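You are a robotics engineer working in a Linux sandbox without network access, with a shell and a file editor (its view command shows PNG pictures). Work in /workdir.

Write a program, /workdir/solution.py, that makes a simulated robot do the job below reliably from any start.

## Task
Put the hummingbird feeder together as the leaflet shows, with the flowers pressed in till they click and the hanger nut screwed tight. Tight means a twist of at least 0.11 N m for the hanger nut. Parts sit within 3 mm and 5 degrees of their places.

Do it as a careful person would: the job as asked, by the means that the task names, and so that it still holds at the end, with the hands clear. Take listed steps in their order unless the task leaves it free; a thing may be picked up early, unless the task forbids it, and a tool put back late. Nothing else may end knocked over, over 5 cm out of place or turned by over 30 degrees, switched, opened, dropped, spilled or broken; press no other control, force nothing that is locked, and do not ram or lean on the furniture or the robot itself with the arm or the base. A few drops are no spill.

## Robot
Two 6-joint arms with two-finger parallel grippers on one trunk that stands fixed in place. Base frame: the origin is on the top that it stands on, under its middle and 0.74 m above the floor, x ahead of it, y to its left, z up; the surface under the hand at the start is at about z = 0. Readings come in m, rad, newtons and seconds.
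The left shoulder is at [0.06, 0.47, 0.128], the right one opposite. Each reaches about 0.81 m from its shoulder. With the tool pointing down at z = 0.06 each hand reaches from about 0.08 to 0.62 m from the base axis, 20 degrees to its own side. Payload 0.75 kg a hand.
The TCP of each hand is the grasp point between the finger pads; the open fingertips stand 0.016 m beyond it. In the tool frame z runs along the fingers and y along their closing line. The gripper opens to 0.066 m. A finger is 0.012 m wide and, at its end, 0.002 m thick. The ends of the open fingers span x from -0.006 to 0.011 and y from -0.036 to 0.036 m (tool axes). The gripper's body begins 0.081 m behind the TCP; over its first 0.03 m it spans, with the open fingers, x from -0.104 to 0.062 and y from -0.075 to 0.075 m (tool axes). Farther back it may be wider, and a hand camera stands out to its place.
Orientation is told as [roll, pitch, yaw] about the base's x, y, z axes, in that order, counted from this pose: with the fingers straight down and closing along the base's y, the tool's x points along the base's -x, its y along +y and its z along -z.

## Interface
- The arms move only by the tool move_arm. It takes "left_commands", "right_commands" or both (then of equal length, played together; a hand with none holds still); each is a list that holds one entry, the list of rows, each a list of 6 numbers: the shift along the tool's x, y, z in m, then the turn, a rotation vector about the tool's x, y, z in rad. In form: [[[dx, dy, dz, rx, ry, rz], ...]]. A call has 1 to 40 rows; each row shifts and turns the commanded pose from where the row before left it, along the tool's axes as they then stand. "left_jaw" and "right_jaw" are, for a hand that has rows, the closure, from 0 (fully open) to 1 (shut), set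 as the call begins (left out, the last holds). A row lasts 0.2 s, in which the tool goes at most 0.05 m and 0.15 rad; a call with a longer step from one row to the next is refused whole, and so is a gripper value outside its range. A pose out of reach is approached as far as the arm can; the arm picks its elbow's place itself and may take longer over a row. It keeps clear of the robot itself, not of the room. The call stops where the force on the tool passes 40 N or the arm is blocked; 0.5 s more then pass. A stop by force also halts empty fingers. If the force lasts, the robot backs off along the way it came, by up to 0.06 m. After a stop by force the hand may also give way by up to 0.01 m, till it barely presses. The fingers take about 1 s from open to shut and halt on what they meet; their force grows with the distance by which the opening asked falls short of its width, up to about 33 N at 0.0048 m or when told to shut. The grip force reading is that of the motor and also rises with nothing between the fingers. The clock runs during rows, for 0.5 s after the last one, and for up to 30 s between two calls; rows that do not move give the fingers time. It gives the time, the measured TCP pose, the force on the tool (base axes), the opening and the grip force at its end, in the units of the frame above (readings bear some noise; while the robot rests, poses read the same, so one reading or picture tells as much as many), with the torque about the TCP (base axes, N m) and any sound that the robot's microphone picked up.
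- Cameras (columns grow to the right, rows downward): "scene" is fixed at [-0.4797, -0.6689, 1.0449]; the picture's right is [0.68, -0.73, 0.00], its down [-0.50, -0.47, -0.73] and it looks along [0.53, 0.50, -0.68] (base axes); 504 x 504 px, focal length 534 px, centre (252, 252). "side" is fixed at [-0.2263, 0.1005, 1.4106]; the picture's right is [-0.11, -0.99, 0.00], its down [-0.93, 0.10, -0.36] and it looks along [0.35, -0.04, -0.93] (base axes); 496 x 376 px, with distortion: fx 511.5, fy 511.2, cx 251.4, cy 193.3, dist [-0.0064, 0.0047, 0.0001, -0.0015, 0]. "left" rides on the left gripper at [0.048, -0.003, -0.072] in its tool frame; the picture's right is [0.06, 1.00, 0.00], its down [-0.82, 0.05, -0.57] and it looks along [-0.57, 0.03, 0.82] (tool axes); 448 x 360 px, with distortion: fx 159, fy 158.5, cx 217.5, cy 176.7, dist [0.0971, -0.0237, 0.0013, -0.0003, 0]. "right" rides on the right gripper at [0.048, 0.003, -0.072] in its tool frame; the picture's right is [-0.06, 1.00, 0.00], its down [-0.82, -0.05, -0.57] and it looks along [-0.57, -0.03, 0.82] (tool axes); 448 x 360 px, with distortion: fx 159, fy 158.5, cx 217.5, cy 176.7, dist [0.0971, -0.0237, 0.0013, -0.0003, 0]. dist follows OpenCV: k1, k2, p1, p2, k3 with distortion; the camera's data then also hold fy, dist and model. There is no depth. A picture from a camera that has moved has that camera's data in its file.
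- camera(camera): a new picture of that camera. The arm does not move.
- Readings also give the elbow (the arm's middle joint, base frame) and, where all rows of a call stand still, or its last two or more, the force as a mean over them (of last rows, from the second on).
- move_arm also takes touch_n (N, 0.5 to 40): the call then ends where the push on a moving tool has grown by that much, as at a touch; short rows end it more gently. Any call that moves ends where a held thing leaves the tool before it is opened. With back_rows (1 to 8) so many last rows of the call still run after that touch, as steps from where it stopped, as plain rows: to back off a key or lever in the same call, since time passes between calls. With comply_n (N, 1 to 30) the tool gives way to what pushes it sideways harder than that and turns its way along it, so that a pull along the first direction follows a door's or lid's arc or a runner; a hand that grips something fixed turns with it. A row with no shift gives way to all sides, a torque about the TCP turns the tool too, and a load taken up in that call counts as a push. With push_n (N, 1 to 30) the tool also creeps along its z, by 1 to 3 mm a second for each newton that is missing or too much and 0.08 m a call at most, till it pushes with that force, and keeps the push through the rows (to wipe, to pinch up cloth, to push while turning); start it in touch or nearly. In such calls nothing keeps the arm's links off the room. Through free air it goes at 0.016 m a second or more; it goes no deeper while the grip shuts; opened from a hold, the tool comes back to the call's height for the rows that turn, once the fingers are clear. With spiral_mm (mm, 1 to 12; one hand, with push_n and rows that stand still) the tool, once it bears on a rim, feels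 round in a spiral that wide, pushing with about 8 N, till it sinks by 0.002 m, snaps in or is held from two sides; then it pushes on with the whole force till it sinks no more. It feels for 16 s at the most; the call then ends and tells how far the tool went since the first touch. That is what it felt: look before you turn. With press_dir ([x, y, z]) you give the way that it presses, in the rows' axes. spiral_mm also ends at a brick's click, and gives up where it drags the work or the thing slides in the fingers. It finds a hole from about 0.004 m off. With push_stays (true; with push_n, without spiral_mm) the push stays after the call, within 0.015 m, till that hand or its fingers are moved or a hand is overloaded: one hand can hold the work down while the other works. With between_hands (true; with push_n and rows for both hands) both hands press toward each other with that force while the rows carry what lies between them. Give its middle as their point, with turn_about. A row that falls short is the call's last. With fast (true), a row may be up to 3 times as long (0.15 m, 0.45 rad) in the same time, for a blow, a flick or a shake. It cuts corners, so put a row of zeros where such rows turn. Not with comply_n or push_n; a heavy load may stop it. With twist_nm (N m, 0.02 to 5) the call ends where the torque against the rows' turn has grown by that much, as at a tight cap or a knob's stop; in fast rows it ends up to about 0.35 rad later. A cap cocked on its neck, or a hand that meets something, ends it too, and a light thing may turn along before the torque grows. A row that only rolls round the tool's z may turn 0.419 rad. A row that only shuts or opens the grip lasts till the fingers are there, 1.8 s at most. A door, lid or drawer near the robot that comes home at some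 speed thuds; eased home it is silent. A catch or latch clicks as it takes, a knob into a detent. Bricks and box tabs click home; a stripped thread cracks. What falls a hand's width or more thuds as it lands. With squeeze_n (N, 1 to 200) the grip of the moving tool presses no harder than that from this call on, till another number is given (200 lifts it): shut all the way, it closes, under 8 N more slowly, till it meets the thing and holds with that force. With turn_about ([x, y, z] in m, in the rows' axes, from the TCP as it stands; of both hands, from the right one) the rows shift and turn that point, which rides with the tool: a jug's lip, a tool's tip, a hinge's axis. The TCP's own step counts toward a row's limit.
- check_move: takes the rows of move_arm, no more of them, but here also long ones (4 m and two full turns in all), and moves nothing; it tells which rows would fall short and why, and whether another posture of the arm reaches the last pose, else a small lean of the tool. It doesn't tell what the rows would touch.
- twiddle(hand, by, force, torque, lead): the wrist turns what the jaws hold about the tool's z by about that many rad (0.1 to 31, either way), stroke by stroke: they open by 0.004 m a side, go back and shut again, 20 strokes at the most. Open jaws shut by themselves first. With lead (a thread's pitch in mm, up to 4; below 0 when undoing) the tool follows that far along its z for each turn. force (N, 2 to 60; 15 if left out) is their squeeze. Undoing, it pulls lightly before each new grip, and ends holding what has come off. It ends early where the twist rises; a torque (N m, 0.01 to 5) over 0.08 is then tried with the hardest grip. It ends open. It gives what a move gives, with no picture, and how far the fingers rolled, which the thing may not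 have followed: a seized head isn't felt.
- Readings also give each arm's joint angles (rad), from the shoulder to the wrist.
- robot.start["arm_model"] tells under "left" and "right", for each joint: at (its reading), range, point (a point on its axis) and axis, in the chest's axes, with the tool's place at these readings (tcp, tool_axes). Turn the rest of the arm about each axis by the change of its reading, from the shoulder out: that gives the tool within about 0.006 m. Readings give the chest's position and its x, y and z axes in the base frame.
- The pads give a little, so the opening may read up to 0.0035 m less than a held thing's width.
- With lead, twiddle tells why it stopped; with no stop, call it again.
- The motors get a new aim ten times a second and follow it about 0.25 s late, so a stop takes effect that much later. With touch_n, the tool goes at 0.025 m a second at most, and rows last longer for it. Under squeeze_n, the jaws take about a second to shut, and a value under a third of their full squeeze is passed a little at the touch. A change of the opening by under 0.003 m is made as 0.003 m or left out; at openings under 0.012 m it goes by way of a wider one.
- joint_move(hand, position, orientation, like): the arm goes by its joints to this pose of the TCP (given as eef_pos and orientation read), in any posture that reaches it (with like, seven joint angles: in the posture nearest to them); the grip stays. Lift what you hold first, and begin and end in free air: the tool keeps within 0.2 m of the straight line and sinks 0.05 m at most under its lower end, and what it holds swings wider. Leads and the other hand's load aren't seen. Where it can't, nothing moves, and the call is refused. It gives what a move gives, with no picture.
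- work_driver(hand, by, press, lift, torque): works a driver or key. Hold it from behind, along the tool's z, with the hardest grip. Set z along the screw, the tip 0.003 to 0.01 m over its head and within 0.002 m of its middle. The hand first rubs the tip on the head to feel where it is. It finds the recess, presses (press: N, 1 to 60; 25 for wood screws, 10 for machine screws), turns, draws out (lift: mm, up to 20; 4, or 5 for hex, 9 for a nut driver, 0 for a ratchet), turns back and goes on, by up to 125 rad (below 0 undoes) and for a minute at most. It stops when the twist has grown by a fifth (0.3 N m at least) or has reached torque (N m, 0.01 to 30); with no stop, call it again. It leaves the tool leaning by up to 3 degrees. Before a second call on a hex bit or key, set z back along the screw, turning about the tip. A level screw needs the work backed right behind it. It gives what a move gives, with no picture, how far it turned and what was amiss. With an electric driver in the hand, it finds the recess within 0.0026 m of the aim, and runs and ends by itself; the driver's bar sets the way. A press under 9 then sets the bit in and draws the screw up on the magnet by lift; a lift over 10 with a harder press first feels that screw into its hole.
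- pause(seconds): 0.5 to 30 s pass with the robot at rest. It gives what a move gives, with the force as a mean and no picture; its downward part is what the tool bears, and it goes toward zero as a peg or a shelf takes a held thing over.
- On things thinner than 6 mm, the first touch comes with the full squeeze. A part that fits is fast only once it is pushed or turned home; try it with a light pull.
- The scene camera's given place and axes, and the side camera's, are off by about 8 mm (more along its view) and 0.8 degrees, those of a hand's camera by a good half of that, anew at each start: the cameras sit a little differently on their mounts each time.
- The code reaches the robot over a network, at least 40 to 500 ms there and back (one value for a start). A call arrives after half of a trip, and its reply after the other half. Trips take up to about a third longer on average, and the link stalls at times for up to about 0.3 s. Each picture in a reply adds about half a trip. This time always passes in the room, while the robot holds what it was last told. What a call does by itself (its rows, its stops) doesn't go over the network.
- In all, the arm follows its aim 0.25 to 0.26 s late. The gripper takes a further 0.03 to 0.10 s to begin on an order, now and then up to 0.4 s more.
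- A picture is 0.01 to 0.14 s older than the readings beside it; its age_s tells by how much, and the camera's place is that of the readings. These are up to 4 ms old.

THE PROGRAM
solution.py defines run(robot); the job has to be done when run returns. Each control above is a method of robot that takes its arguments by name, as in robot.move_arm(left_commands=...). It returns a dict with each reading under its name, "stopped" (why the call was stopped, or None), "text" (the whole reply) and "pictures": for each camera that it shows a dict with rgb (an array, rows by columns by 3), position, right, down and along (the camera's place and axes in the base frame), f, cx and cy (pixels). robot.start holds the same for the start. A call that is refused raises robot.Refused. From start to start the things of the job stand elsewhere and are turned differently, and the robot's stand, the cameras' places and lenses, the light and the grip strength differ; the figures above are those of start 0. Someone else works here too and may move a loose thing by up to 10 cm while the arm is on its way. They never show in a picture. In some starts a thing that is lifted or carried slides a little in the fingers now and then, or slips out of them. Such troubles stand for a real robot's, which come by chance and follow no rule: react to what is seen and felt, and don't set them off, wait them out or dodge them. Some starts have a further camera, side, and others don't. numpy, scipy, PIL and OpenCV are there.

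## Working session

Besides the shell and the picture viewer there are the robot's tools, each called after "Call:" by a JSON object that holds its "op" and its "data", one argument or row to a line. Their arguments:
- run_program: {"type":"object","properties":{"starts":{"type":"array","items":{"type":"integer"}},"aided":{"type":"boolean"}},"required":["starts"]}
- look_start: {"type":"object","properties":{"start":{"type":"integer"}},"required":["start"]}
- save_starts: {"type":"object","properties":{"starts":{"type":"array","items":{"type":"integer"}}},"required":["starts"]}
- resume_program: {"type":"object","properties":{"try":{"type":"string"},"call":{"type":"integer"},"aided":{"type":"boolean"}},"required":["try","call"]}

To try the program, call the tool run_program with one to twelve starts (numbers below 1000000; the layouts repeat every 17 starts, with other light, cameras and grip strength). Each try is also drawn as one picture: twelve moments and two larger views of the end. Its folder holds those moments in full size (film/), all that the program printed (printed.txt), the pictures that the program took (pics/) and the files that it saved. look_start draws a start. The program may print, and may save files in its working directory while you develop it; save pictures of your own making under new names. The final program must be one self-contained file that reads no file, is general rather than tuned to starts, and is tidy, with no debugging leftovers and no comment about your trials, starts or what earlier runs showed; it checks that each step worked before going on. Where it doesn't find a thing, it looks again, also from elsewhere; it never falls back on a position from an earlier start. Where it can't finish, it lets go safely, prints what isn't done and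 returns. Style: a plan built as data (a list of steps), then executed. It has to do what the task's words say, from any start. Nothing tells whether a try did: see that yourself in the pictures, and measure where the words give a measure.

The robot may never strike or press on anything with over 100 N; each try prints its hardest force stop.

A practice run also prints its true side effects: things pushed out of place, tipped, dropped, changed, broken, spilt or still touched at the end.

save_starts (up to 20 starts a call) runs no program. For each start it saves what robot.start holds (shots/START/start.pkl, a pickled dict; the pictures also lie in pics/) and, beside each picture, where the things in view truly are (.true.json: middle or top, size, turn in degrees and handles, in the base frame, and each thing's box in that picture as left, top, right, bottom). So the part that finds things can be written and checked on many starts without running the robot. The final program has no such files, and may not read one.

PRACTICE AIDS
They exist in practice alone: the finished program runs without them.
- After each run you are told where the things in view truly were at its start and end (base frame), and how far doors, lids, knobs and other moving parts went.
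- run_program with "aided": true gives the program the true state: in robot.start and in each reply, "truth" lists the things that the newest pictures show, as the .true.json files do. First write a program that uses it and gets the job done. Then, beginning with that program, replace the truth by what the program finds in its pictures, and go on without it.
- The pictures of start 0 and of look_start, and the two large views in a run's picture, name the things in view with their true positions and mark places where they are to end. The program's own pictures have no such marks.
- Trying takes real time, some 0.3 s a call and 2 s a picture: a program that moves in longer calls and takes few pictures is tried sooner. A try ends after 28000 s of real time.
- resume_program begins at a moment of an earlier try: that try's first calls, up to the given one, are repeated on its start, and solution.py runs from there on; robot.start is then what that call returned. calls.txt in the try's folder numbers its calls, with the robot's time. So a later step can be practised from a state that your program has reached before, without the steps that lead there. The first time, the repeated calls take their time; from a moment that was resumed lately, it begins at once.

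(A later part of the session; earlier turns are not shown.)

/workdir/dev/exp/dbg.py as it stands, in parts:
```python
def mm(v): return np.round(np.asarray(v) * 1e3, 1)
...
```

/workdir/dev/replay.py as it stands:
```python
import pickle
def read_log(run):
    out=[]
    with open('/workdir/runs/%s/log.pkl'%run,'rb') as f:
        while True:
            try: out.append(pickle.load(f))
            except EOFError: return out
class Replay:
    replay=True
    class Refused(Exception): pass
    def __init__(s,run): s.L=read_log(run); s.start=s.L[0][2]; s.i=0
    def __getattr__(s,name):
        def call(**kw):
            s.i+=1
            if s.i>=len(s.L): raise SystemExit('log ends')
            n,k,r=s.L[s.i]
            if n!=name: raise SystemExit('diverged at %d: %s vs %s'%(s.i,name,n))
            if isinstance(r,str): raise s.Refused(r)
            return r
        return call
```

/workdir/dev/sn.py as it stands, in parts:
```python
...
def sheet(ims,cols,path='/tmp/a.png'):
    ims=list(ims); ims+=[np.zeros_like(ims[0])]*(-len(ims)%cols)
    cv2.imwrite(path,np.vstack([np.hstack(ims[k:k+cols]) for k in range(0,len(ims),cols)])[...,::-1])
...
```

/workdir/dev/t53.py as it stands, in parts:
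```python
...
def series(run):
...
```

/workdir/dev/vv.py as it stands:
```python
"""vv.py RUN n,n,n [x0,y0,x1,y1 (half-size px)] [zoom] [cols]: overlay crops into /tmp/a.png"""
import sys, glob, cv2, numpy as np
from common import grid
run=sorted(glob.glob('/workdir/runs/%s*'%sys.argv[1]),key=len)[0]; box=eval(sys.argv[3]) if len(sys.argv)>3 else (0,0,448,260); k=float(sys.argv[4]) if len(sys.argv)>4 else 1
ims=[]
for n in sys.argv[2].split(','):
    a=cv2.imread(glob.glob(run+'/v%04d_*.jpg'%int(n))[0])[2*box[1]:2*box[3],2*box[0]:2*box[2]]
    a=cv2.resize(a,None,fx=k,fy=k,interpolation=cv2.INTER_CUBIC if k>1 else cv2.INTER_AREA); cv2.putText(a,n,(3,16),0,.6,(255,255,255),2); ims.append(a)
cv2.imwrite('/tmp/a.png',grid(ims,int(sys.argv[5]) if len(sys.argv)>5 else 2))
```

```bash
cd /workdir/dev; python3 - <<'EOF'
from sn import *
L=[x for x in read_log('035_start52')]
for n,(name,kw,r) in enumerate(L):
    if name=='camera' or not(n<30 or n>68): continue
    tr={o['name']:o for o in r['truth']}
    b,nu=tr.get('feeder basin'),tr.get('hanger nut')
    print(n,mm(r['right_eef_pos']),r['right_force'],r['right_ft_torque'],r['right_grip_width'],np.round(r['right_joint angles'],3),b and (b['centre'],b['tilt'],b['foot_top_z'][0],b['yaw']),nu and nu['centre'])
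EOF
cat ../runs/035_start52/detail.txt | cut -c1-200
```

```text
0 [ 357.6 -149.8  201.3] [2.5, 2.7, 1.6] [-0.03, 0.06, -0.07] 0.0398 [ 0.838  0.307  0.     1.248 -0.035  1.637 -2.8  ] ([0.353, -0.144, 0.097], 0, 0.0, -91.0) [0.353, -0.143, 0.201]
1 [ 357.4 -149.8  198. ] [0.2, 0.3, 2.6] [-0.03, 0.03, -0.02] 0.0398 [ 0.838  0.314  0.     1.25  -0.035  1.639 -2.8  ] ([0.353, -0.144, 0.097], 0, 0.0, -91.0) [0.353, -0.143, 0.201]
2 [ 357.2 -150.1  197.1] [0.5, 1.4, 3.1] [-0.04, 0.04, 0.01] 0.0398 [ 0.838  0.314  0.     1.251 -0.035  1.639 -2.8  ] ([0.353, -0.144, 0.097], 0, 0.0, -91.0) [0.353, -0.143, 0.201]
3 [ 357.2 -150.2  196.9] [0.9, 1.1, 1.4] [-0.03, 0.03, -0.04] 0.0398 [ 0.838  0.314  0.     1.253 -0.035  1.639 -2.8  ] ([0.353, -0.144, 0.097], 0, 0.0, -91.0) [0.353, -0.143, 0.201]
5 [ 357.1 -150.3  196.6] [0.3, 0.9, 1.5] [-0.03, 0.03, -0.01] 0.0398 [ 0.838  0.314  0.     1.253 -0.035  1.639 -2.8  ] ([0.353, -0.144, 0.097], 0, 0.0, -91.0) [0.353, -0.143, 0.201]
7 [ 357.5 -150.2  196.6] [-1.3, -1.2, -1.6] [-0.06, 0.02, -0.1] 0.0398 [ 0.834  0.314  0.     1.253 -0.028  1.637 -2.803] ([0.353, -0.144, 0.097], 0, 0.0, -91.0) [0.353, -0.143, 0.201]
8 [ 358.4 -149.   197.2] [1.6, 0.4, -2.1] [-0.1, 0.03, 0.07] 0.0398 [ 0.834  0.314  0.     1.251 -0.028  1.632 -2.805] ([0.353, -0.144, 0.097], 0, 0.0, -91.0) [0.353, -0.143, 0.201]
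9 [ 359.5 -148.5  198.9] [0.7, -0.1, -1.9] [0.04, 0.0, 0.08] 0.0398 [ 0.836  0.311  0.     1.25  -0.033  1.627 -2.803] ([0.353, -0.144, 0.097], 0, 0.0, -91.0) [0.353, -0.143, 0.201]
10 [ 357.8 -148.4  201.3] [0.6, 0.8, -1.4] [0.05, -0.01, 0.07] 0.0398 [ 0.84   0.305  0.     1.25  -0.033  1.63  -2.8  ] ([0.353, -0.144, 0.097], 0, 0.0, -91.0) [0.353, -0.143, 0.201]
11 [ 356.6 -149.6  202.7] [-0.5, -1.5, -3.1] [0.02, -0.08, -0.05] 0.0398 [ 0.84   0.304  0.     1.246 -0.033  1.641 -2.8  ] ([0.353, -0.144, 0.097], 0, 0.0, -91.0) [0.353, -0.143, 0.201]
12 [ 356.5 -149.5  203.1] [-0.1, -0.3, -3.4] [0.06, -0.08, -0.05] 0.0398 [ 0.84   0.304  0.     1.246 -0.033  1.641 -2.8  ] ([0.353, -0.144, 0.097], 0, 0.0, -91.0) [0.353, -0.143, 0.201]
14 [ 358.8 -149.8  203.6] [-2.4, -2.1, -0.4] [-0.04, -0.01, -0.08] 0.0398 [ 0.833  0.304  0.     1.244 -0.026  1.637 -2.805] ([0.353, -0.144, 0.097], 0, 0.0, -91.0) [0.353, -0.143, 0.201]
15 [ 358.3 -148.9  201.9] [-3.6, -5.2, -2.9] [0.1, -0.03, 0.05] 0.0398 [ 0.836  0.309  0.     1.243 -0.033  1.639 -2.801] ([0.353, -0.144, 0.097], 0, 0.0, -91.0) [0.353, -0.143, 0.201]
16 [ 358.5 -148.7  202. ] [-2.6, -3.0, 1.1] [-0.01, 0.1, 0.09] 0.0262 [ 0.838  0.309  0.     1.243 -0.033  1.639 -2.801] ([0.353, -0.144, 0.097], 0, 0.0, -91.0) [0.353, -0.143, 0.201]
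17 [ 358.6 -148.5  202. ] [-1.5, -2.5, 2.5] [0.06, 0.06, 0.03] 0.0262 [ 0.838  0.311  0.     1.241 -0.033  1.641 -2.801] ([0.353, -0.144, 0.097], 0, 0.0, -91.0) [0.354, -0.142, 0.201]
18 [ 357.8 -148.2  201.6] [-4.4, -4.9, -0.3] [0.24, -0.03, 0.32] 0.0262 [ 0.84   0.312  0.     1.239 -0.033  1.642 -2.536] ([0.352, -0.142, 0.097], 0, 0.0, -105.0) [0.353, -0.142, 0.2]
19 [ 357.3 -148.   201.6] [-4.2, -4.9, -0.3] [0.03, -0.09, 0.33] 0.0262 [ 0.84   0.314  0.     1.237 -0.03   1.644 -2.457] ([0.352, -0.142, 0.097], 0, 0.0, -109.0) [0.352, -0.141, 0.2]
20 [ 357.9 -147.3  202.3] [-4.0, -4.5, -5.7] [0.01, -0.05, 0.03] 0.0262 [ 0.84   0.314  0.     1.234 -0.03   1.644 -2.456] ([0.353, -0.142, 0.098], 0, 0.001, -110.0) [0.353, -0.141, 0.202]
21 [ 358.1 -146.6  206.2] [-2.6, -3.5, -3.3] [0.04, -0.07, 0.04] 0.0392 [ 0.84   0.314  0.     1.222 -0.03   1.651 -2.456] ([0.353, -0.141, 0.097], 0, 0.0, -110.0) [0.353, -0.14, 0.201]
22 [ 358.8 -145.8  206.2] [-0.1, -0.5, -0.2] [-0.08, 0.0, -0.08] 0.0392 [ 0.84   0.314  0.     1.222 -0.03   1.646 -2.791] ([0.353, -0.141, 0.097], 0, 0.0, -110.0) [0.353, -0.14, 0.201]
23 [ 358.8 -145.8  206.3] [-0.1, 0.7, -0.8] [-0.09, 0.03, -0.05] 0.0392 [ 0.84   0.314  0.     1.222 -0.03   1.646 -2.796] ([0.353, -0.141, 0.097], 0, 0.0, -110.0) [0.353, -0.14, 0.201]
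25 [ 357.7 -147.4  203.5] [-3.1, -4.8, -1.6] [0.05, -0.04, -0.05] 0.0392 [ 0.84   0.321  0.     1.22  -0.03   1.66  -2.796] ([0.353, -0.141, 0.097], 0, 0.0, -110.0) [0.353, -0.14, 0.201]
26 [ 357.2 -147.8  203.4] [-4.8, -4.9, -3.1] [0.06, -0.05, 0.02] 0.0392 [ 0.84   0.323  0.     1.218 -0.03   1.667 -2.796] ([0.353, -0.141, 0.097], 0, 0.0, -110.0) [0.353, -0.14, 0.201]
27 [ 357.7 -147.7  203.4] [-4.7, -5.0, -3.2] [0.04, -0.07, 0.02] 0.0392 [ 0.84   0.325  0.     1.216 -0.03   1.667 -2.796] ([0.353, -0.141, 0.097], 0, 0.0, -110.0) [0.353, -0.14, 0.201]
28 [ 360.5 -146.4  207.3] [5.4, 5.6, 1.4] [0.0, 0.12, 0.06] 0.0392 [ 0.838  0.314  0.     1.218 -0.035  1.646 -2.794] ([0.353, -0.141, 0.097], 0, 0.0, -110.0) [0.353, -0.14, 0.201]
29 [ 360.7 -145.9  206.8] [4.6, 6.7, 2.5] [-0.14, 0.01, 0.07] 0.0262 [ 0.838  0.312  0.     1.22  -0.035  1.641 -2.794] ([0.353, -0.141, 0.097], 0, 0.0, -110.0) [0.353, -0.141, 0.201]
69 [ 353.7 -144.9  201.9] [-5.5, -3.8, 17.6] [0.04, -0.03, 0.13] 0.0254 [ 0.845  0.319  0.     1.229 -0.021  1.658  0.316] ([0.354, -0.137, 0.097], 0, 0.0, -112.0) [0.354, -0.136, 0.2]
70 [ 353.6 -144.5  201.9] [-5.4, -4.8, 19.5] [0.21, 0.17, 0.14] 0.0254 [ 0.846  0.319  0.     1.227 -0.021  1.656  0.4  ] ([0.354, -0.137, 0.097], 0, 0.0, -112.0) [0.354, -0.136, 0.2]
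71 [ 353.7 -144.3  201.8] [-4.0, -3.3, 18.2] [0.07, 0.17, 0.13] 0.0254 [ 0.846  0.319  0.     1.227 -0.019  1.656  0.478] ([0.354, -0.137, 0.097], 0, 0.0, -112.0) [0.354, -0.136, 0.2]
72 [ 353.6 -143.9  201.8] [-4.7, -2.7, 18.3] [0.14, 0.03, 0.15] 0.0254 [ 0.846  0.319  0.     1.227 -0.019  1.655  0.555] ([0.354, -0.137, 0.097], 0, 0.0, -112.0) [0.354, -0.136, 0.2]
73 [ 353.3 -143.3  201.6] [-1.6, 0.4, 19.3] [0.16, 0.13, 0.18] 0.0254 [ 0.848  0.319  0.     1.227 -0.019  1.653  0.637] ([0.354, -0.137, 0.097], 0, 0.0, -112.0) [0.355, -0.136, 0.2]
74 [ 353.3 -142.9  201.6] [-2.1, 1.2, 19.7] [0.14, 0.12, 0.14] 0.0254 [ 0.848  0.319  0.     1.227 -0.019  1.651  0.714] ([0.354, -0.137, 0.097], 0, 0.0, -112.0) [0.355, -0.136, 0.2]
75 [ 353.9 -142.5  201.7] [-1.5, 1.4, 19.7] [0.03, 0.13, 0.13] 0.0254 [ 0.848  0.319  0.     1.227 -0.019  1.649  0.796] ([0.354, -0.137, 0.097], 0, 0.0, -112.0) [0.355, -0.136, 0.2]
76 [ 353.9 -142.1  201.7] [-4.2, -1.6, 17.3] [0.25, -0.07, 0.22] 0.0254 [ 0.85   0.321  0.     1.225 -0.019  1.649  0.873] ([0.354, -0.137, 0.097], 0, 0.0, -112.0) [0.355, -0.136, 0.2]
77 [ 353.7 -141.6  201.9] [-2.6, 0.5, 17.9] [0.2, -0.04, 0.28] 0.0254 [ 0.85   0.321  0.     1.225 -0.019  1.648  0.951] ([0.354, -0.137, 0.097], 0, 0.0, -112.0) [0.355, -0.136, 0.2]
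78 [ 353.4 -141.1  201.9] [-3.3, 0.3, 16.4] [0.22, -0.05, 0.26] 0.0253 [ 0.852  0.321  0.     1.225 -0.019  1.648  1.03 ] ([0.354, -0.137, 0.097], 0, 0.0, -112.0) [0.355, -0.136, 0.2]
79 [ 353.6 -140.8  203.3] [-5.2, -5.3, -0.9] [0.0, -0.04, -0.03] 0.0253 [ 0.852  0.323  0.     1.218 -0.019  1.653  1.031] ([0.355, -0.136, 0.098], 0, 0.001, -112.0) [0.355, -0.136, 0.202]
80 [ 354.  -140.5  204.3] [-4.0, -5.9, -5.3] [-0.07, -0.02, 0.01] 0.0402 [ 0.852  0.323  0.     1.215 -0.019  1.655  1.031] ([0.357, -0.128, 0.099], 1, -0.001, -115.0) [0.357, -0.129, 0.202]
81 [ 355.1 -138.7  204.3] [1.3, 3.1, -0.6] [-0.05, 0.01, -0.1] 0.0403 [ 0.852  0.323  0.     1.213 -0.019  1.644 -2.793] ([0.344, -0.126, 0.099], 2, -0.002, -102.0) [0.343, -0.128, 0.202]
82 [ 355.  -138.8  204.4] [-0.1, 1.2, -2.3] [0.05, -0.08, -0.07] 0.0403 [ 0.852  0.323  0.     1.213 -0.019  1.646 -2.8  ] ([0.344, -0.126, 0.099], 2, -0.002, -102.0) [0.342, -0.128, 0.202]
84 [ 356.3 -145.   205.5] [3.3, 6.9, 2.2] [0.01, 0.11, -0.09] 0.0403 [ 0.841  0.304  0.     1.239 -0.021  1.632 -2.815] ([0.345, -0.129, 0.101], 4, -0.003, -101.0) [0.345, -0.134, 0.204]
85 [ 357.2 -147.6  204. ] [0.1, 1.4, 2.7] [0.07, 0.05, -0.02] 0.0405 [ 0.841  0.307  0.     1.239 -0.035  1.641 -2.815] ([0.345, -0.131, 0.102], 4, -0.004, -101.0) [0.346, -0.138, 0.205]
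86 [ 356.7 -148.1  202.2] [-1.3, 0.6, 0.3] [0.07, -0.07, 0.07] 0.0405 [ 0.841  0.311  0.     1.239 -0.033  1.646 -2.815] ([0.344, -0.131, 0.102], 5, -0.004, -101.0) [0.345, -0.139, 0.205]
87 [ 357.8 -147.4  201. ] [-1.8, 0.4, 1.3] [0.05, -0.03, 0.05] 0.0403 [ 0.84   0.314  0.     1.239 -0.03   1.639 -2.813] ([0.345, -0.131, 0.102], 4, -0.004, -100.0) [0.346, -0.138, 0.205]
88 [ 356.2 -146.6  200.6] [-2.3, 1.1, 0.5] [0.11, 0.13, 0.02] 0.0262 [ 0.84   0.316  0.     1.237 -0.023  1.642 -2.813] ([0.346, -0.134, 0.103], 6, -0.006, -101.0) [0.348, -0.143, 0.205]
89 [ 354.2 -143.7  198.8] [-0.3, 3.8, 10.8] [0.18, 0.12, -0.01] 0.0259 [ 0.843  0.319  0.     1.237 -0.014  1.641 -2.813] ([0.344, -0.132, 0.102], 5, -0.004, -101.0) [0.345, -0.14, 0.204]
90 [ 354.5 -143.6  198.5] [-0.7, 1.3, 9.0] [0.24, 0.04, 0.03] 0.0258 [ 0.845  0.319  0.     1.237 -0.016  1.641 -2.74 ] ([0.346, -0.133, 0.102], 4, -0.002, -105.0) [0.345, -0.14, 0.204]
91 [ 355.5 -144.2  198.4] [-0.6, 0.3, 10.0] [0.18, 0.0, 0.11] 0.0258 [ 0.845  0.321  0.     1.237 -0.021  1.641 -2.663] ([0.349, -0.134, 0.102], 4, -0.004, -109.0) [0.345, -0.14, 0.204]
92 [ 358.2 -146.3  197.9] [-0.3, 0.0, 8.9] [0.13, 0.03, 0.05] 0.0258 [ 0.838  0.323  0.     1.236 -0.024  1.641 -2.583] ([0.352, -0.137, 0.101], 4, -0.004, -115.0) [0.348, -0.141, 0.204]
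93 [ 360.2 -148.2  197.8] [1.3, 1.0, 8.1] [0.14, -0.08, 0.1] 0.0256 [ 0.834  0.323  0.     1.236 -0.03   1.641 -2.503] ([0.354, -0.14, 0.101], 3, -0.004, -120.0) [0.35, -0.142, 0.203]
94 [ 362.2 -150.2  197. ] [4.8, 1.7, 9.4] [0.0, 0.2, 0.07] 0.0254 [ 0.829  0.325  0.     1.237 -0.033  1.641 -2.424] ([0.356, -0.143, 0.1], 3, -0.003, -124.0) [0.352, -0.144, 0.203]
95 [ 363.3 -152.2  196.7] [4.2, -0.9, 6.9] [0.04, 0.04, 0.09] 0.0254 [ 0.826  0.325  0.     1.239 -0.038  1.641 -2.342] ([0.356, -0.146, 0.1], 2, -0.002, -129.0) [0.353, -0.145, 0.202]
96 [ 364.6 -155.1  195.9] [0.6, -6.0, 7.7] [0.1, -0.04, 0.15] 0.0254 [ 0.819  0.326  0.     1.239 -0.038  1.649 -2.262] ([0.355, -0.15, 0.099], 1, -0.001, -134.0) [0.355, -0.147, 0.201]
97 [ 363.6 -155.6  195.3] [-2.5, -6.3, 7.9] [0.04, 0.01, 0.1] 0.0254 [ 0.819  0.328  0.     1.237 -0.035  1.656 -2.183] ([0.353, -0.15, 0.099], 1, -0.001, -138.0) [0.353, -0.147, 0.201]
98 [ 361.9 -154.3  195.5] [-1.0, -2.9, 10.5] [0.04, 0.0, 0.12] 0.0253 [ 0.824  0.328  0.     1.237 -0.035  1.656 -2.101] ([0.35, -0.148, 0.099], 1, -0.001, -142.0) [0.352, -0.145, 0.201]
99 [ 360.  -152.4  195.4] [-3.5, -4.0, 8.0] [-0.01, -0.02, 0.14] 0.0253 [ 0.827  0.328  0.     1.237 -0.03   1.656 -2.021] ([0.348, -0.145, 0.099], 1, -0.001, -146.0) [0.35, -0.143, 0.201]
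100 [ 358.  -149.9  195.2] [-2.0, -0.1, 7.3] [-0.06, 0.02, 0.12] 0.0253 [ 0.831  0.328  0.     1.237 -0.023  1.655 -1.943] ([0.345, -0.142, 0.099], 1, -0.001, -150.0) [0.348, -0.14, 0.201]
101 [ 356.2 -147.4  194.8] [-1.4, 0.3, 6.5] [0.23, -0.1, 0.15] 0.0253 [ 0.836  0.328  0.     1.239 -0.019  1.651 -1.864] ([0.344, -0.138, 0.098], 1, -0.001, -154.0) [0.346, -0.137, 0.201]
102 [ 354.1 -145.1  193.9] [-1.7, 0.7, 5.4] [0.33, -0.12, 0.18] 0.0253 [ 0.843  0.33   0.     1.239 -0.019  1.649 -1.782] ([0.343, -0.135, 0.098], 0, 0.0, -157.0) [0.344, -0.135, 0.2]
103 [ 354.1 -145.1  194.1] [-5.1, -4.1, 0.9] [0.05, -0.16, -0.03] 0.0253 [ 0.843  0.333  0.     1.234 -0.019  1.655 -1.78 ] ([0.343, -0.135, 0.098], 1, 0.0, -157.0) [0.344, -0.135, 0.2]
104 [ 354.6 -144.7  194.5] [-1.8, -1.0, -0.9] [-0.07, 0.04, -0.05] 0.0402 [ 0.843  0.333  0.     1.232 -0.019  1.655 -1.78 ] ([0.342, -0.136, 0.097], 0, 0.0, -157.0) [0.343, -0.135, 0.2]
105 [ 355.9 -144.1  195.2] [0.5, 0.3, 0.4] [-0.02, 0.04, -0.1] 0.0402 [ 0.843  0.333  0.     1.23  -0.021  1.649 -2.796] ([0.342, -0.136, 0.097], 0, 0.0, -157.0) [0.343, -0.135, 0.2]
106 [ 355.8 -144.2  195.4] [-1.7, -0.9, -2.1] [0.06, -0.04, -0.04] 0.0402 [ 0.843  0.333  0.     1.229 -0.021  1.651 -2.8  ] ([0.342, -0.136, 0.097], 0, 0.0, -157.0) [0.343, -0.135, 0.2]
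108 [ 349.5 -143.   202.6] [4.7, 5.8, 2.8] [-0.06, 0.07, 0.09] 0.0402 [ 0.862  0.305  0.     1.246 -0.035  1.641 -2.782] ([0.342, -0.136, 0.097], 0, 0.0, -157.0) [0.343, -0.135, 0.2]
109 [ 347.6 -143.7  199.3] [-2.4, -2.8, -0.9] [0.02, -0.12, 0.08] 0.0402 [ 0.862  0.312  0.     1.248 -0.03   1.651 -2.779] ([0.342, -0.136, 0.097], 0, 0.0, -157.0) [0.343, -0.135, 0.2]
110 [ 347.4 -142.8  199.3] [2.4, 2.2, 0.2] [-0.01, 0.0, 0.1] 0.0402 [ 0.866  0.312  0.     1.248 -0.035  1.648 -2.775] ([0.342, -0.136, 0.097], 0, 0.0, -157.0) [0.343, -0.135, 0.2]
111 [ 349.  -144.5  201.3] [3.8, 4.1, 0.3] [-0.07, 0.02, -0.05] 0.0402 [ 0.859  0.307  0.     1.248 -0.03   1.646 -2.773] ([0.342, -0.136, 0.097], 0, 0.0, -157.0) [0.343, -0.135, 0.2]
112 [ 349.1 -143.9  202.8] [1.1, 3.3, 0.6] [0.02, 0.0, -0.08] 0.0266 [ 0.859  0.304  0.     1.248 -0.028  1.644 -2.773] ([0.342, -0.137, 0.098], 1, 0.0, -157.0) [0.343, -0.138, 0.201]
113 [ 348.1 -142.1  201.7] [-2.0, -0.6, 8.6] [-0.01, -0.19, -0.07] 0.0266 [ 0.86   0.305  0.     1.25  -0.024  1.639 -2.773] ([0.342, -0.136, 0.097], 0, 0.0, -157.0) [0.342, -0.136, 0.2]
114 [ 348.5 -142.1  201.3] [0.4, 2.1, 10.8] [-0.04, 0.05, 0.19] 0.0262 [ 0.86   0.305  0.     1.251 -0.026  1.637 -2.709] ([0.342, -0.136, 0.097], 0, 0.0, -157.0) [0.342, -0.136, 0.2]
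115 [ 348.2 -142.3  200.7] [-1.0, -0.5, 8.4] [0.17, -0.01, 0.3] 0.0262 [ 0.862  0.307  0.     1.25  -0.026  1.641 -2.634] ([0.342, -0.136, 0.097], 0, 0.0, -157.0) [0.342, -0.136, 0.2]
116 [ 348.3 -142.3  200.4] [-0.4, -1.0, 8.0] [0.12, 0.04, 0.47] 0.0264 [ 0.862  0.309  0.     1.25  -0.028  1.641 -2.555] ([0.342, -0.136, 0.097], 0, 0.0, -157.0) [0.343, -0.136, 0.2]
117 [ 348.3 -142.2  200.6] [-2.3, -0.8, -0.2] [-0.03, -0.05, 0.02] 0.0264 [ 0.862  0.309  0.     1.248 -0.026  1.642 -2.553] ([0.342, -0.136, 0.097], 0, 0.0, -157.0) [0.343, -0.136, 0.2]
118 [ 348.4 -142.2  200.8] [-0.8, -1.5, -0.8] [-0.01, 0.01, 0.0] 0.0394 [ 0.862  0.309  0.     1.248 -0.026  1.642 -2.553] ([0.342, -0.136, 0.097], 0, 0.0, -157.0) [0.343, -0.136, 0.2]
119 [ 349.8 -140.   248.1] [-4.5, -4.9, -3.7] [0.09, -0.06, -0.03] 0.0394 [ 0.862  0.328  0.     1.059 -0.026  1.799 -2.553] ([0.342, -0.136, 0.097], 0, 0.0, -157.0) [0.343, -0.136, 0.2]
#4 look right w39.8 sh0.82 nu0.83 MISS  
#6 look right w39.8 sh0.89 nu0.81 MISS  
#13 look right w39.8 sh0.84 nu0.81 MISS  
#17   press 5 True [ 362.5 -134.2  193. ] F [-1.5, -2.5, 2.5]
#20   press 0 True [ 361.8 -133.   193.3] F [-4.0, -4.5, -5.7]
#20 STROKE push 5 z 204.3: 319 324 nut@basin p[ -0.9  -1.7 183.8] tilt 1.2 az 172 spin -0.3 sup 0.81/1.00 TRUE [353, -141, 202] foot 0.183 tilt 0 [-110.0]
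#24 look right w39.2 sh0.90 nu0.84 MISS  
#30   press 24 True [ 364.9 -131.3  196.9] F [0.7, 1.5, 19.9]
#79   press 0 True [ 357.2 -126.4  194.4] F [-5.2, -5.3, -0.9]
#79 STROKE push 24 z 205.4: 73 108 120 106 129 80 122 97 116 121 119 148 126 148 155 190 100 142 130 107 135 144 124 123 139 157 125 146 112 133 135 108 140 115 133 128 148 85 128 155 141 154 190 149 
#83 look right w40.3  MISS sh,st,fl,fl,fl,fl 
#89   press 10 True [ 357.8 -129.3  189.9] F [-0.3, 3.8, 10.8]
#103   press 0 True [ 357.6 -131.   184.9] F [-5.1, -4.1, 0.9]
#103 STROKE push 10 z 195.9: 38 113 54 97 83 93 148 101 120 137 118 151 183 nut@basin p[ -0.9  -1.4 183. ] tilt 1.3 az 170 spin -1.0 sup None TRUE [344, -135, 200] foot 0.182 tilt 1 [-157.0]
#107 look right w40.2 sh0.81 MISS co,st,tu,nu,fl,fl,fl,fl,fl 
#113   press 10 True [ 351.7 -127.8  192.7] F [-2.0, -0.6, 8.6]
#117   press 0 True [ 351.8 -128.   191.6] F [-2.3, -0.8, -0.2]
#117 STROKE push 10 z 202.6: 191 301 473 nut@basin p[ -0.9  -1.4 183. ] tilt 1.3 az 170 spin -1.0 sup None TRUE [343, -136, 200] foot 0.182 tilt 0 [-157.0]
```

```bash
cd /workdir/dev; python3 vv.py 035_start52 13,24,83,107; grep -n "NUT_BODY\|MOAT\|'moat'" src/*.py | cut -c1-260; grep -n "^PAD\|^FINGER_ENDS\|def finger_balls" -A6 src/*.py | cut -c1-220; sed -n 1,60p src/80_grasps.py
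```

```text
src/31_shapes.py:2:NUT_BODY = [(0, 0), (13.8, 0), (13.9, 15.6), (12, 18.5), (0, 18.5)]
src/31_shapes.py:20:    'moat': Shape(BLUE, [
src/31_shapes.py:26:    'nut': Shape(BRASS, [(AXIS, NUT_BODY, BRASS)], loose=[(0, 18), (7, 20), (10, 27), (7, 35), (0, 37)], rests=[90, 0, 119]),
src/31_shapes.py:29:SHINY_NUT = Shape(MIRROR, [(AXIS, NUT_BODY, MIRROR)], marks=[(AXIS, *rim, OUTLINE, MIRROR) for rim in NUT_BODY[2:4]],
src/50_world.py:3:PART_KINDS = ['basin', 'cover', 'shade', 'stopper', 'moat', 'tube', 'nut'] + ['flower'] * 5
src/80_grasps.py:32:    'moat': Fit(0.012, 0.0435, seat=0.16),
src/90_plan.py:25:    stacking('moat', 'put the ant moat on'),
src/50_world.py:4:PAD = np.array([0.004, 0, 0.011])
src/50_world.py-5-STATES = 2 * 24 + 6 * len(PART_KINDS)
src/50_world.py-6-JOINT_PLAY = 0.0008
src/50_world.py-7-
src/50_world.py-8-
src/50_world.py-9-class Rig:
src/50_world.py-10-    """An arm as it truly stands: offsets and play of its joints, and how its camera and its base are seated."""
--
src/60_space.py:4:FINGER_ENDS = np.array([[-0.002, 0, TIP_Z], [0.010, 0, TIP_Z]])
src/60_space.py-5-HUB, FAR = np.array([-0.02, 0, -0.075]), 0.06
src/60_space.py-6-PARKED = np.array([-0.25, -0.75, 1.9, 0.0, 1.5, 0.0])
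src/60_space.py-7-
src/60_space.py-8-
src/60_space.py-9-def block(xs, ys, zs, radius):
src/60_space.py-10-    return np.array([(*at, radius) for at in product(xs, ys, zs)]) * MM
--
src/60_space.py:18:def finger_balls(opening):
src/60_space.py-19-    """Balls (x, y, z, radius) in the tool's frame that fill the wedge-shaped fingers."""
src/60_space.py-20-    balls = []
src/60_space.py-21-    for z in (14.5, 10, 5, -1, -8, -16, -25, -36, -48, -61, -73):
src/60_space.py-22-        back = 16 - z
src/60_space.py-23-        r = 1 + 0.17 * back
src/60_space.py-24-        balls += [(x, side * (opening / 2 / MM + r), z, r) for side in (-1, 1)
# ---------------------------------------------------------------- choosing grasps

SPINS, LEANS = np.arange(30) * 12 * DEG, np.arange(-30, 30) * 6 * DEG
SKEWS = np.array([0, 12, -12, 24, -24, 40, -40, 65, -65, 90]) * DEG
STAND_OFF, LIFT = 0.045, 0.045
ROD_TOP, THREAD = SHAPES['basin'].height, 0.018
NUT_HOME, PITCH = 0.182, 0.001
EASY = 2.45


@dataclass
class Fit:
    """How a part is gripped and fitted, in m along its axis: the height of the grip, of its seat and of its bore's
    mouth, and how deep it plugs into the part below. In degrees: the hand's leans from that axis, and the tilt at
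    which the part is set down halfway when it has to be turned over."""
    grip: float
    width: float
    seat: float = 0.0
    mouth: float = 0.0
    plug: float = 0.0
    leans: tuple = (-56, 48)
    halfway: float = 90


FITS = {
    'basin': Fit(0.187, 0.005),
    'cover': Fit(0.023, 0.056, seat=0.0199, mouth=0.0073, plug=0.0073, leans=(-50, 50)),
    'flower': Fit(0.0222, 0.0255, seat=0.0009, plug=0.012, leans=(-120, 120), halfway=84),
    'tube': Fit(0.062, 0.05, seat=0.0315, plug=0.015),
    'stopper': Fit(0.012, 0.054, seat=0.1092, plug=0.0075, halfway=78),
    'shade': Fit(0.033, 0.0273, seat=0.119, mouth=0.007, leans=(-50, 50)),
    'moat': Fit(0.012, 0.0435, seat=0.16),
    'nut': Fit(0.01, 0.0277, seat=0.1878, plug=0.007, leans=(-1, 1)),
}


def tilt_of(T):
    return angle_between(axis_of(T), UP)


def squared(thing):
    """A loose part's pose, as upright or upside down as it is meant, or else with its y level."""
    T, tilt = thing.world(), tilt_of(thing.world())
    if np.sin(tilt) > 0.4:
        return pose(pos(T), turn(2, azimuth(axis_of(T))) @ turn(1, tilt))
    return pose(pos(T), swing(axis_of(T), UP * np.sign(np.cos(tilt))) @ rot(T))


def gripping(kind, frames, covered=0.0):
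    """The tool's poses, by frame of the part and by lean from its axis; the fingertips stay off what it lies on,
    and above the height up to which it is covered."""
    R = rot(frames)[:, None] @ tool_axes(0, LEANS)
    tools = pose(apply(frames, UP * FITS[kind].grip)[:, None] - R @ (PAD * [kind != 'nut', 1, 1]), R)
    lowest = apply(tools, FINGER_ENDS)[..., 2].min(-1)
    floor = apply(frames, SHAPES[kind].hull)[..., 2].min(-1) + covered
    floor += np.where(floor > 0.01, 0.0028, 0.0015)
    return shifted(tools, UP * np.maximum(floor[:, None] - lowest, 0)[..., None])


def spun(T):
```

View /tmp/a.png

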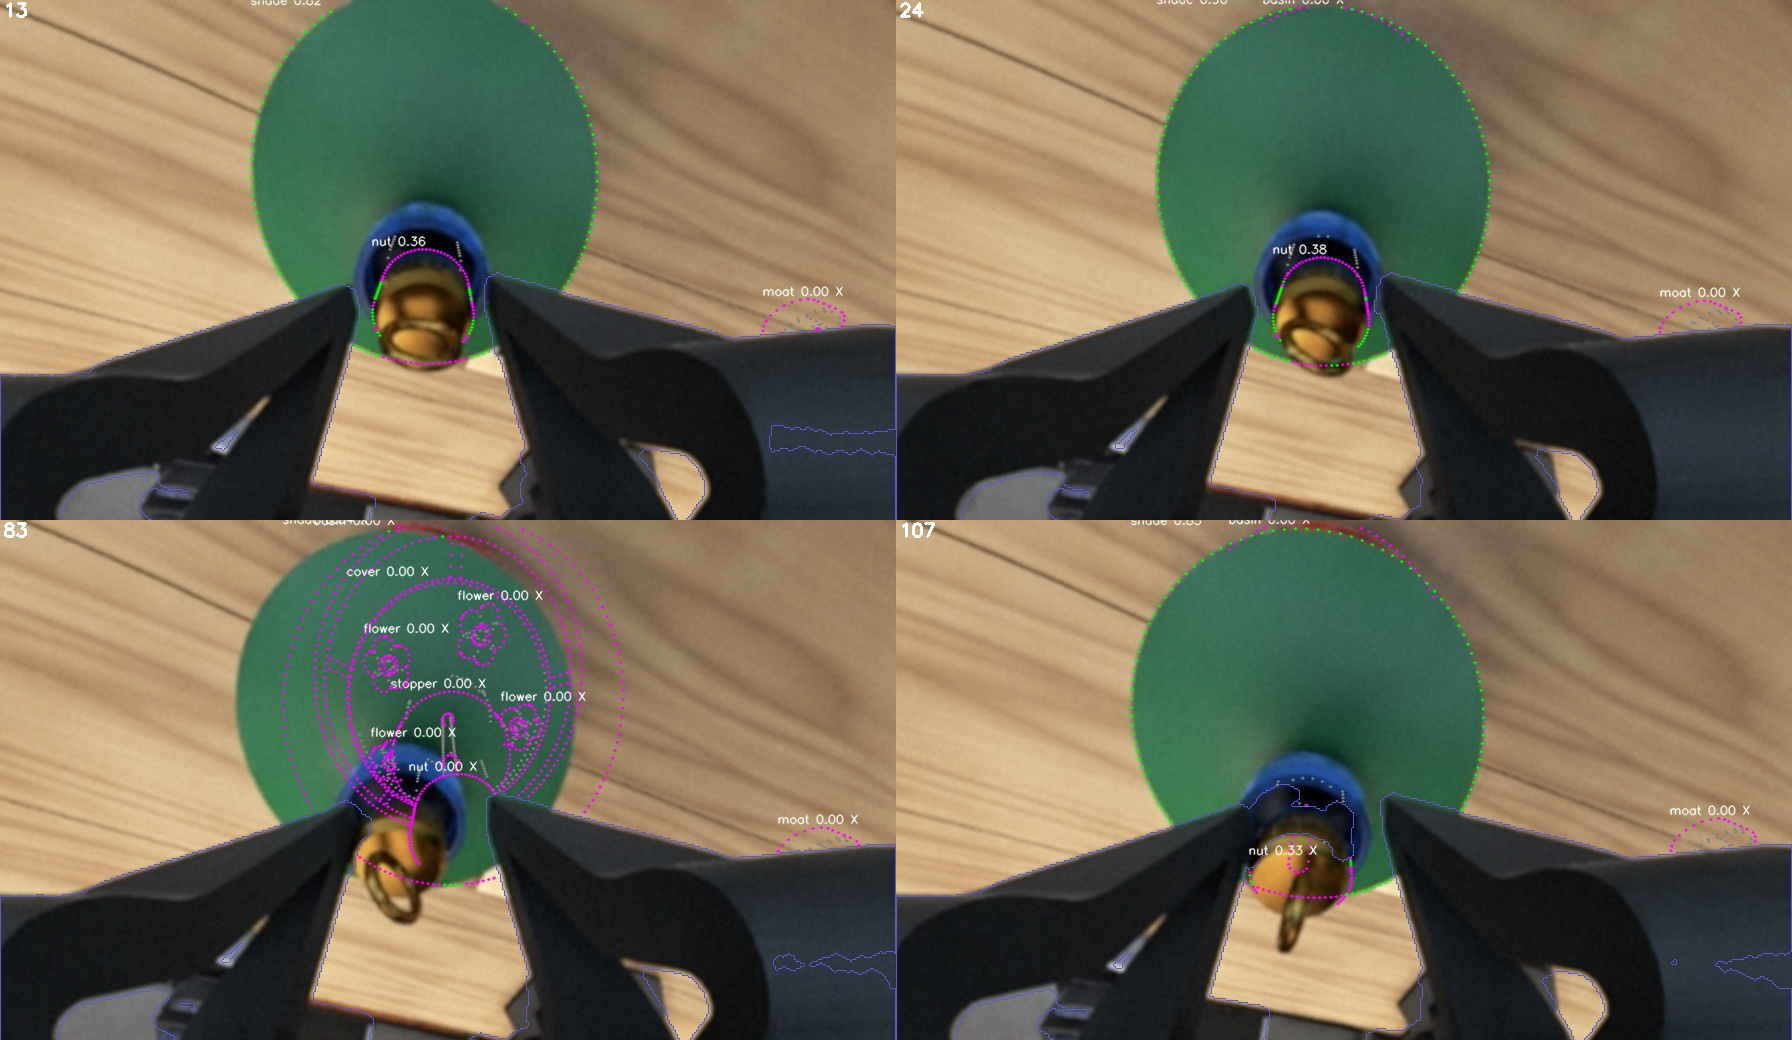

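```bash
cd /workdir/dev; python3 - <<'EOF'
from sn import *
L=read_log('035_start52')
ims=[cv2.resize(L[n][2]['pictures']['right']['rgb'][90:230,140:300],None,fx=5,fy=5,interpolation=cv2.INTER_CUBIC) for n in (24,83)]
ims=[np.uint8(255*(im/255.)**.6) for im in ims]
sheet(ims,2)
EOF
sed -n 1,32p src/31_shapes.py | cut -c1-200
```

```text
AXIS = (0, 0)
NUT_BODY = [(0, 0), (13.8, 0), (13.9, 15.6), (12, 18.5), (0, 18.5)]
SHAPES = {
    'basin': Shape(RED, [
        (AXIS, [(0, 0), (66, 0), (67.4, 2.5), (67.7, 27.2), (64, 27), (64, 4), (7.7, 4), (7.7, 20), (5.5, 23), (0, 23)], RED),
        (AXIS, hoop(89.8, 17.1, 3.1), RED),
        (AXIS, [(0, 23), (2.8, 23), (2.8, 193.6), (2, 194.8), (0, 194.8)], BRASS)],
        bars=[(*a, 17.2, *b, 17.2, 2.9) for a, b in zip(fivefold(71), fivefold(84))], rests=[0], five=True),
    'cover': Shape(RED, [
        (AXIS, [(3.85, 7.3), (58, 7.3), (58, 0), (63, 0), (63, 7.3), (68.7, 7.3), (68.5, 12.5), (28.1, 13), (27.8, 26.6),
                (26.2, 27), (26.2, 13), (3.85, 13)], RED)],
        marks=[(c, 4.25, 13, HOLE, RED) for c in fivefold(48)] + [(AXIS, 3.85, 13, HOLE, RED)], rests=[0, 180], five=True),
    'tube': Shape(CLEAR, [(AXIS, [(22, 0), (24.7, 0), (25.1, 85.2), (22, 85.2)], CLEAR)], rests=[0, 90]),
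    'stopper': Shape(WHITE, [(AXIS, [(3.65, 0), (21.5, 0), (21.5, 7.5), (27, 7.5), (27.05, 17), (3.65, 17)], WHITE)],
                     marks=[(AXIS, 3.65, 17, HOLE, WHITE)], rests=[0, 180]),
    'shade': Shape(GREEN, [
        (AXIS, [(3.65, 7), (12, 7), (12, 15), (75.1, 0.6), (75.1, 3.1), (45, 13.6), (13.6, 21.5), (13.7, 41.1), (3.65, 41.1)],
         GREEN)],
        marks=[(AXIS, 3.65, 41.1, HOLE, GREEN)], rests=[0]),
    'moat': Shape(BLUE, [
        (AXIS, [(3.65, 0), (21.2, 0), (21.9, 19.3), (19, 19.3), (19, 3), (7.4, 3), (7.7, 22.1), (3.65, 22.1)], BLUE)],
        marks=[(AXIS, 3.65, 22.1, HOLE, BLUE)], rests=[0, 90, 180]),
    'flower': Shape(YELLOW, [(c, [(0, 16.4), (5.65, 16.4), (5.78, 24.6), (0, 24.6)], YELLOW) for c in fivefold(8)] + [
        (AXIS, [(0, 0), (2.5, 0), (3.6, 1.8), (3.6, 11.8), (8, 11.8), (8.1, 16.6), (5, 24.5), (0, 24.5)], YELLOW)],
        marks=[(AXIS, 4.7, 25, OUTLINE, WHITE)], rests=[0, 60, 180, 90], five=True),
    'nut': Shape(BRASS, [(AXIS, NUT_BODY, BRASS)], loose=[(0, 18), (7, 20), (10, 27), (7, 35), (0, 37)], rests=[90, 0, 119]),
}
# Off the table the nut mirrors what is round it, so that only its edges tell.
SHINY_NUT = Shape(MIRROR, [(AXIS, NUT_BODY, MIRROR)], marks=[(AXIS, *rim, OUTLINE, MIRROR) for rim in NUT_BODY[2:4]],
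                  loose=[(0, 21), (5, 24), (5, 31), (0, 34)])
PLATE = 0.013
COLLAR = Shape(RED, [(AXIS, [(26.2, 0), (28.6, 0), (28.6, 27), (26.2, 27)], RED)])
```

View /tmp/a.png

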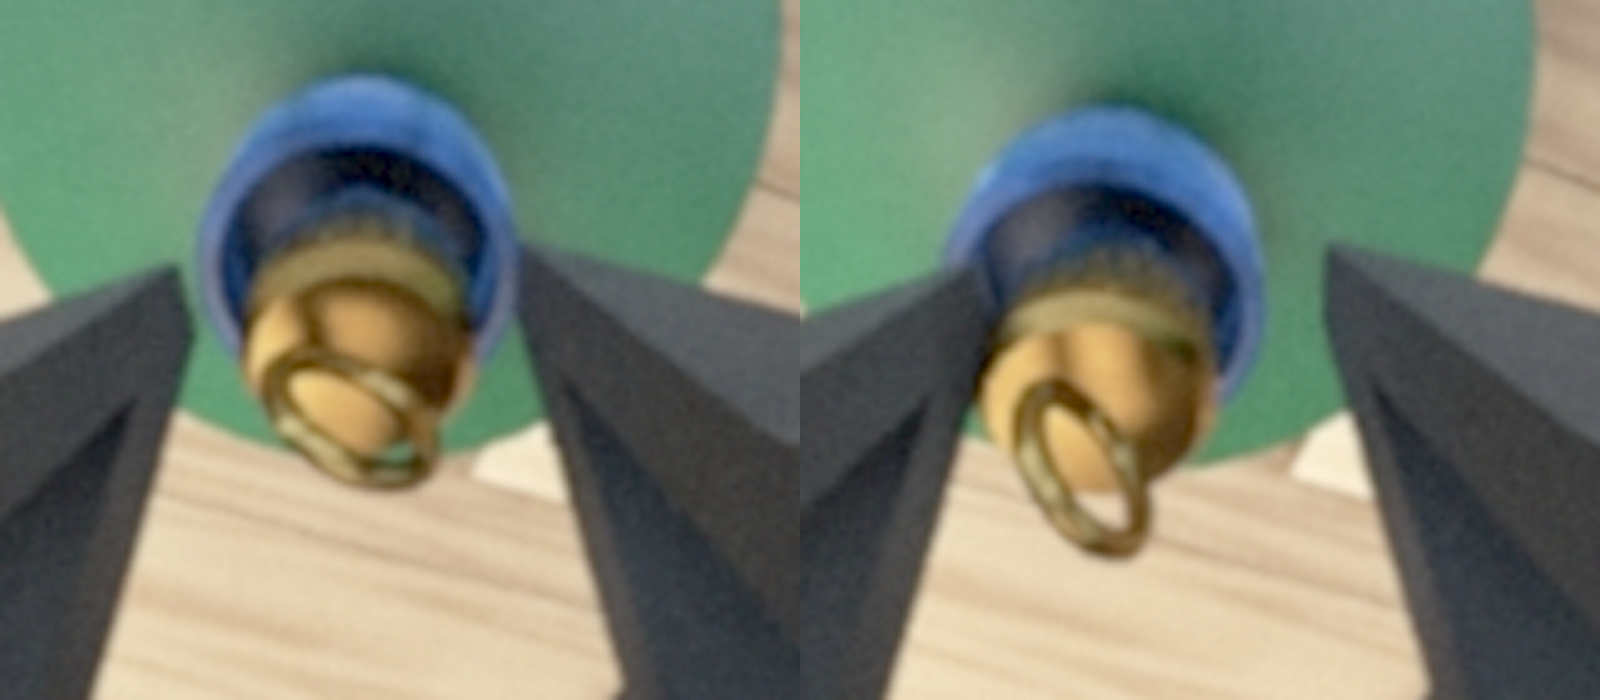

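```bash
cd /workdir/dev; cat > t55.py <<'EOF'
from t53 import *
for run in sys.argv[1:]:
    S=series(run); out=[]; ws=[]; 
    for a,b in zip(S,S[1:]):
        if a['width']<.03: ws.append(a['width'])
        if a['width']<.03<b['width'] and ws:
            d=np.linalg.norm(np.subtract(b['nut']['centre'],a['nut']['centre'])[:2])
            out.append('#%d %.1f-%.1f d%.0f%s'%(b['n'],min(ws)*1e3,max(ws)*1e3,d*1e3,'!'*int(d>.004 or b['basin']['tilt']>0))); ws=[]
    print(run,' '.join(out))
EOF
python3 t55.py 032_start{49,50,51,52,53,54,55,56,57,58,59,60} 031_start{37,38,39,40,41,42,43,44,45,46,47,48}
```

```text
032_start49 #636 26.3-26.3 d0 #649 26.2-26.2 d0 #660 26.8-26.8 d0 #671 26.9-26.9 d0 #682 26.2-26.2 d0 #693 26.8-26.9 d0 #714 26.6-26.8 d0 #741 26.2-26.2 d0 #761 26.9-26.9 d0 #865 0.0-26.8 d0 #906 26.4-26.9 d3 #928 0.0-26.9 d0 #954 0.0-26.9 d0 #979 0.0-26.9 d0 #1007 0.0-26.7 d0
032_start50 #642 26.9-26.9 d0 #657 26.2-26.5 d1 #672 26.9-26.9 d0 #686 26.2-26.2 d0 #701 26.2-26.5 d0 #717 26.9-26.9 d0 #745 26.2-26.5 d1 #772 26.2-26.7 d0 #792 26.9-26.9 d0 #901 26.2-26.9 d3!
032_start51 #592 26.4-26.4 d2 #606 26.4-26.4 d0 #621 26.7-26.7 d0 #634 26.4-26.4 d0 #648 26.7-26.7 d1 #663 27.0-27.0 d0 #690 26.4-26.4 d1 #720 26.4-26.4 d0 #738 26.4-27.0 d1 #849 22.3-26.7 d0
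032_start52 #579 26.7-26.7 d1 #590 26.9-26.9 d0 #601 26.2-26.2 d0 #612 26.9-26.9 d0 #625 26.7-26.9 d0 #636 26.2-26.2 d1 #663 26.9-26.9 d0 #693 26.9-26.9 d0 #714 26.2-26.2 d0 #825 26.2-27.0 d2
032_start53 #646 26.3-26.5 d0 #657 26.8-26.8 d0 #668 26.5-26.5 d0 #679 27.2-27.2 d0 #690 26.5-26.6 d0 #713 26.5-26.5 d1 #740 27.2-27.2 d0 #772 26.5-26.6 d0 #791 26.5-26.6 d0 #902 26.5-27.2 d2
032_start54 #584 26.9-26.9 d1 #599 26.7-26.7 d0 #612 26.4-26.4 d0 #626 26.9-26.9 d0 #641 26.4-26.7 d0 #657 26.3-26.3 d0 #686 26.9-26.9 d0 #713 26.8-26.9 d0 #727 26.3-26.3 d1 #837 16.6-26.8 d4!
032_start55 #581 26.4-26.4 d0 #596 26.4-27.0 d0 #609 26.4-26.4 d0 #622 26.7-27.0 d2 #637 27.0-27.0 d0 #657 26.4-26.4 d0 #687 27.0-27.0 d0 #716 27.0-27.0 d0 #735 26.4-26.4 d0 #845 0.0-27.3 d0 #870 0.0-27.0 d0 #904 26.4-27.3 d1 #960 26.4-27.3 d0 #971 0.0-12.1 d0 #1003 0.0-26.7 d0 #1036 26.4-27.3 d0
032_start56 #612 26.2-26.2 d0 #626 26.9-26.9 d0 #638 27.0-27.0 d1 #652 26.2-26.2 d0 #666 26.4-26.9 d1 #681 24.6-25.9 d7! #712 26.4-26.7 d0 #741 26.2-26.6 d0 #758 26.2-27.0 d0 #883 26.4-29.8 d0
032_start57 #572 26.7-26.9 d0 #583 26.7-26.9 d0 #595 26.7-26.9 d0 #607 26.2-26.2 d0 #618 26.9-26.9 d1 #629 26.9-26.9 d0 #656 26.2-26.2 d0 #683 26.9-26.9 d0 #701 26.2-26.9 d1 #829 24.8-27.6 d17!
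032_start58 #611 26.3-26.3 d0 #622 26.8-26.8 d0 #637 26.5-26.6 d1 #650 26.3-26.3 d0 #663 26.8-26.8 d0 #682 26.3-26.8 d0 #712 26.5-26.6 d0 #739 27.0-27.0 d0 #758 26.3-26.3 d0 #876 26.3-29.9 d0
032_start59 #605 26.9-26.9 d0 #616 26.4-26.5 d0 #631 26.5-26.7 d0 #645 26.9-26.9 d0 #657 26.2-26.2 d0 #680 26.9-26.9 d0 #708 26.9-26.9 d0 #737 26.2-26.2 d0 #755 26.9-27.0 d1 #864 0.0-26.9 d0 #885 0.0-26.9 d0 #920 0.0-26.9 d0 #943 25.3-26.9 d0 #1026 0.0-27.0 d0 #1048 0.0-27.0 d0
032_start60 #603 26.2-26.2 d0 #615 27.0-27.0 d0 #630 26.2-26.6 d0 #642 26.6-26.6 d0 #656 27.0-27.0 d0 #673 26.2-26.2 d0 #703 27.0-27.0 d0 #732 27.0-27.0 d0 #750 26.2-26.6 d0 #859 0.0-27.0 d0 #878 0.0-27.0 d0 #923 0.0-26.6 d0 #947 0.0-27.0 d0 #985 26.6-27.4 d2 #1020 26.6-27.0 d1
031_start37 #577 27.0-27.0 d0 #589 26.3-26.3 d0 #603 26.6-27.0 d0 #618 27.0-27.0 d0 #632 26.3-26.3 d1 #643 26.6-27.0 d0 #670 27.0-27.0 d0 #699 26.3-26.3 d0 #712 27.0-27.0 d0
031_start38 #554 26.4-26.4 d0 #566 26.5-26.5 d0 #580 27.0-27.0 d0 #593 26.5-26.5 d0 #605 26.4-26.5 d0 #624 26.9-27.0 d0 #657 26.4-26.5 d0 #688 26.4-26.4 d0 #702 26.9-26.9 d0
031_start39 #589 26.8-26.8 d0 #600 26.3-26.3 d0 #614 26.8-26.8 d0 #626 26.8-27.0 d0 #638 26.3-26.3 d0 #649 26.8-26.8 d0 #676 26.8-26.8 d0 #703 26.3-26.3 d0 #717 26.3-27.0 d0
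031_start40 #569 26.7-26.7 d0 #582 26.4-26.4 d1 #597 26.4-26.4 d0 #609 27.0-27.0 d0 #620 26.4-26.5 d0 #633 26.5-26.9 d0 #664 27.0-27.0 d0 #692 26.4-26.4 d0 #706 26.5-26.5 d0
031_start41 #624 26.4-26.4 d0 #638 26.7-27.0 d0 #649 27.0-27.0 d0 #661 26.4-26.4 d1 #675 26.4-26.7 d0 #697 27.0-27.0 d0 #728 26.4-26.7 d1 #759 26.4-27.0 d0 #782 26.4-27.0 d0
031_start42 #591 26.4-26.5 d1 #606 27.0-27.0 d4 #621 26.7-26.7 d0 #632 26.3-26.5 d0 #645 26.9-27.0 d0 #668 26.8-26.9 d0 #699 26.3-26.3 d0 #730 26.9-26.9 d0 #749 26.3-26.8 d0
031_start43 #562 26.4-26.4 d1 #576 26.7-26.7 d0 #587 27.1-27.1 d1 #598 26.4-26.4 d0 #613 26.4-26.4 d0 #634 27.1-27.1 d0 #662 26.4-26.7 d0 #691 26.4-26.4 d1 #709 26.4-27.1 d0
031_start44 #613 26.6-26.6 d2 #626 26.9-26.9 d1 #639 26.9-26.9 d0 #650 26.2-26.2 d1 #665 26.6-26.9 d0 #685 26.9-26.9 d1 #713 26.2-26.6 d0 #743 26.2-26.6 d0 #760 26.2-27.3 d0
031_start45 #621 26.9-26.9 d0 #635 26.4-26.4 d0 #646 27.0-27.0 d0 #657 26.5-26.9 d0 #670 26.4-26.7 d0 #685 26.9-27.0 d1 #712 26.4-26.9 d1 #739 26.4-26.4 d0 #758 26.2-27.0 d0
031_start46 #753 26.2-26.2 d1 #766 27.0-27.0 d0 #778 26.2-26.2 d1 #792 27.0-27.0 d0 #807 27.0-27.0 d0 #821 26.2-26.2 d0 #852 26.2-26.6 d0 #883 26.6-27.0 d0 #903 26.2-26.2 d0
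031_start47 #624 26.2-26.2 d0 #638 26.2-26.2 d0 #650 26.7-26.7 d0 #662 27.0-27.0 d1 #675 26.2-26.2 d0 #694 26.7-26.7 d0 #722 26.7-27.0 d1 #750 26.2-26.2 d0 #767 26.7-26.7 d0
031_start48 #603 26.2-26.2 d0 #618 26.7-26.9 d0 #631 26.2-26.3 d1 #646 26.9-26.9 d0 #661 26.6-26.7 d0 #679 26.3-26.3 d1 #706 26.9-26.9 d0 #737 26.2-26.5 d0 #754 26.5-26.5 d0
```

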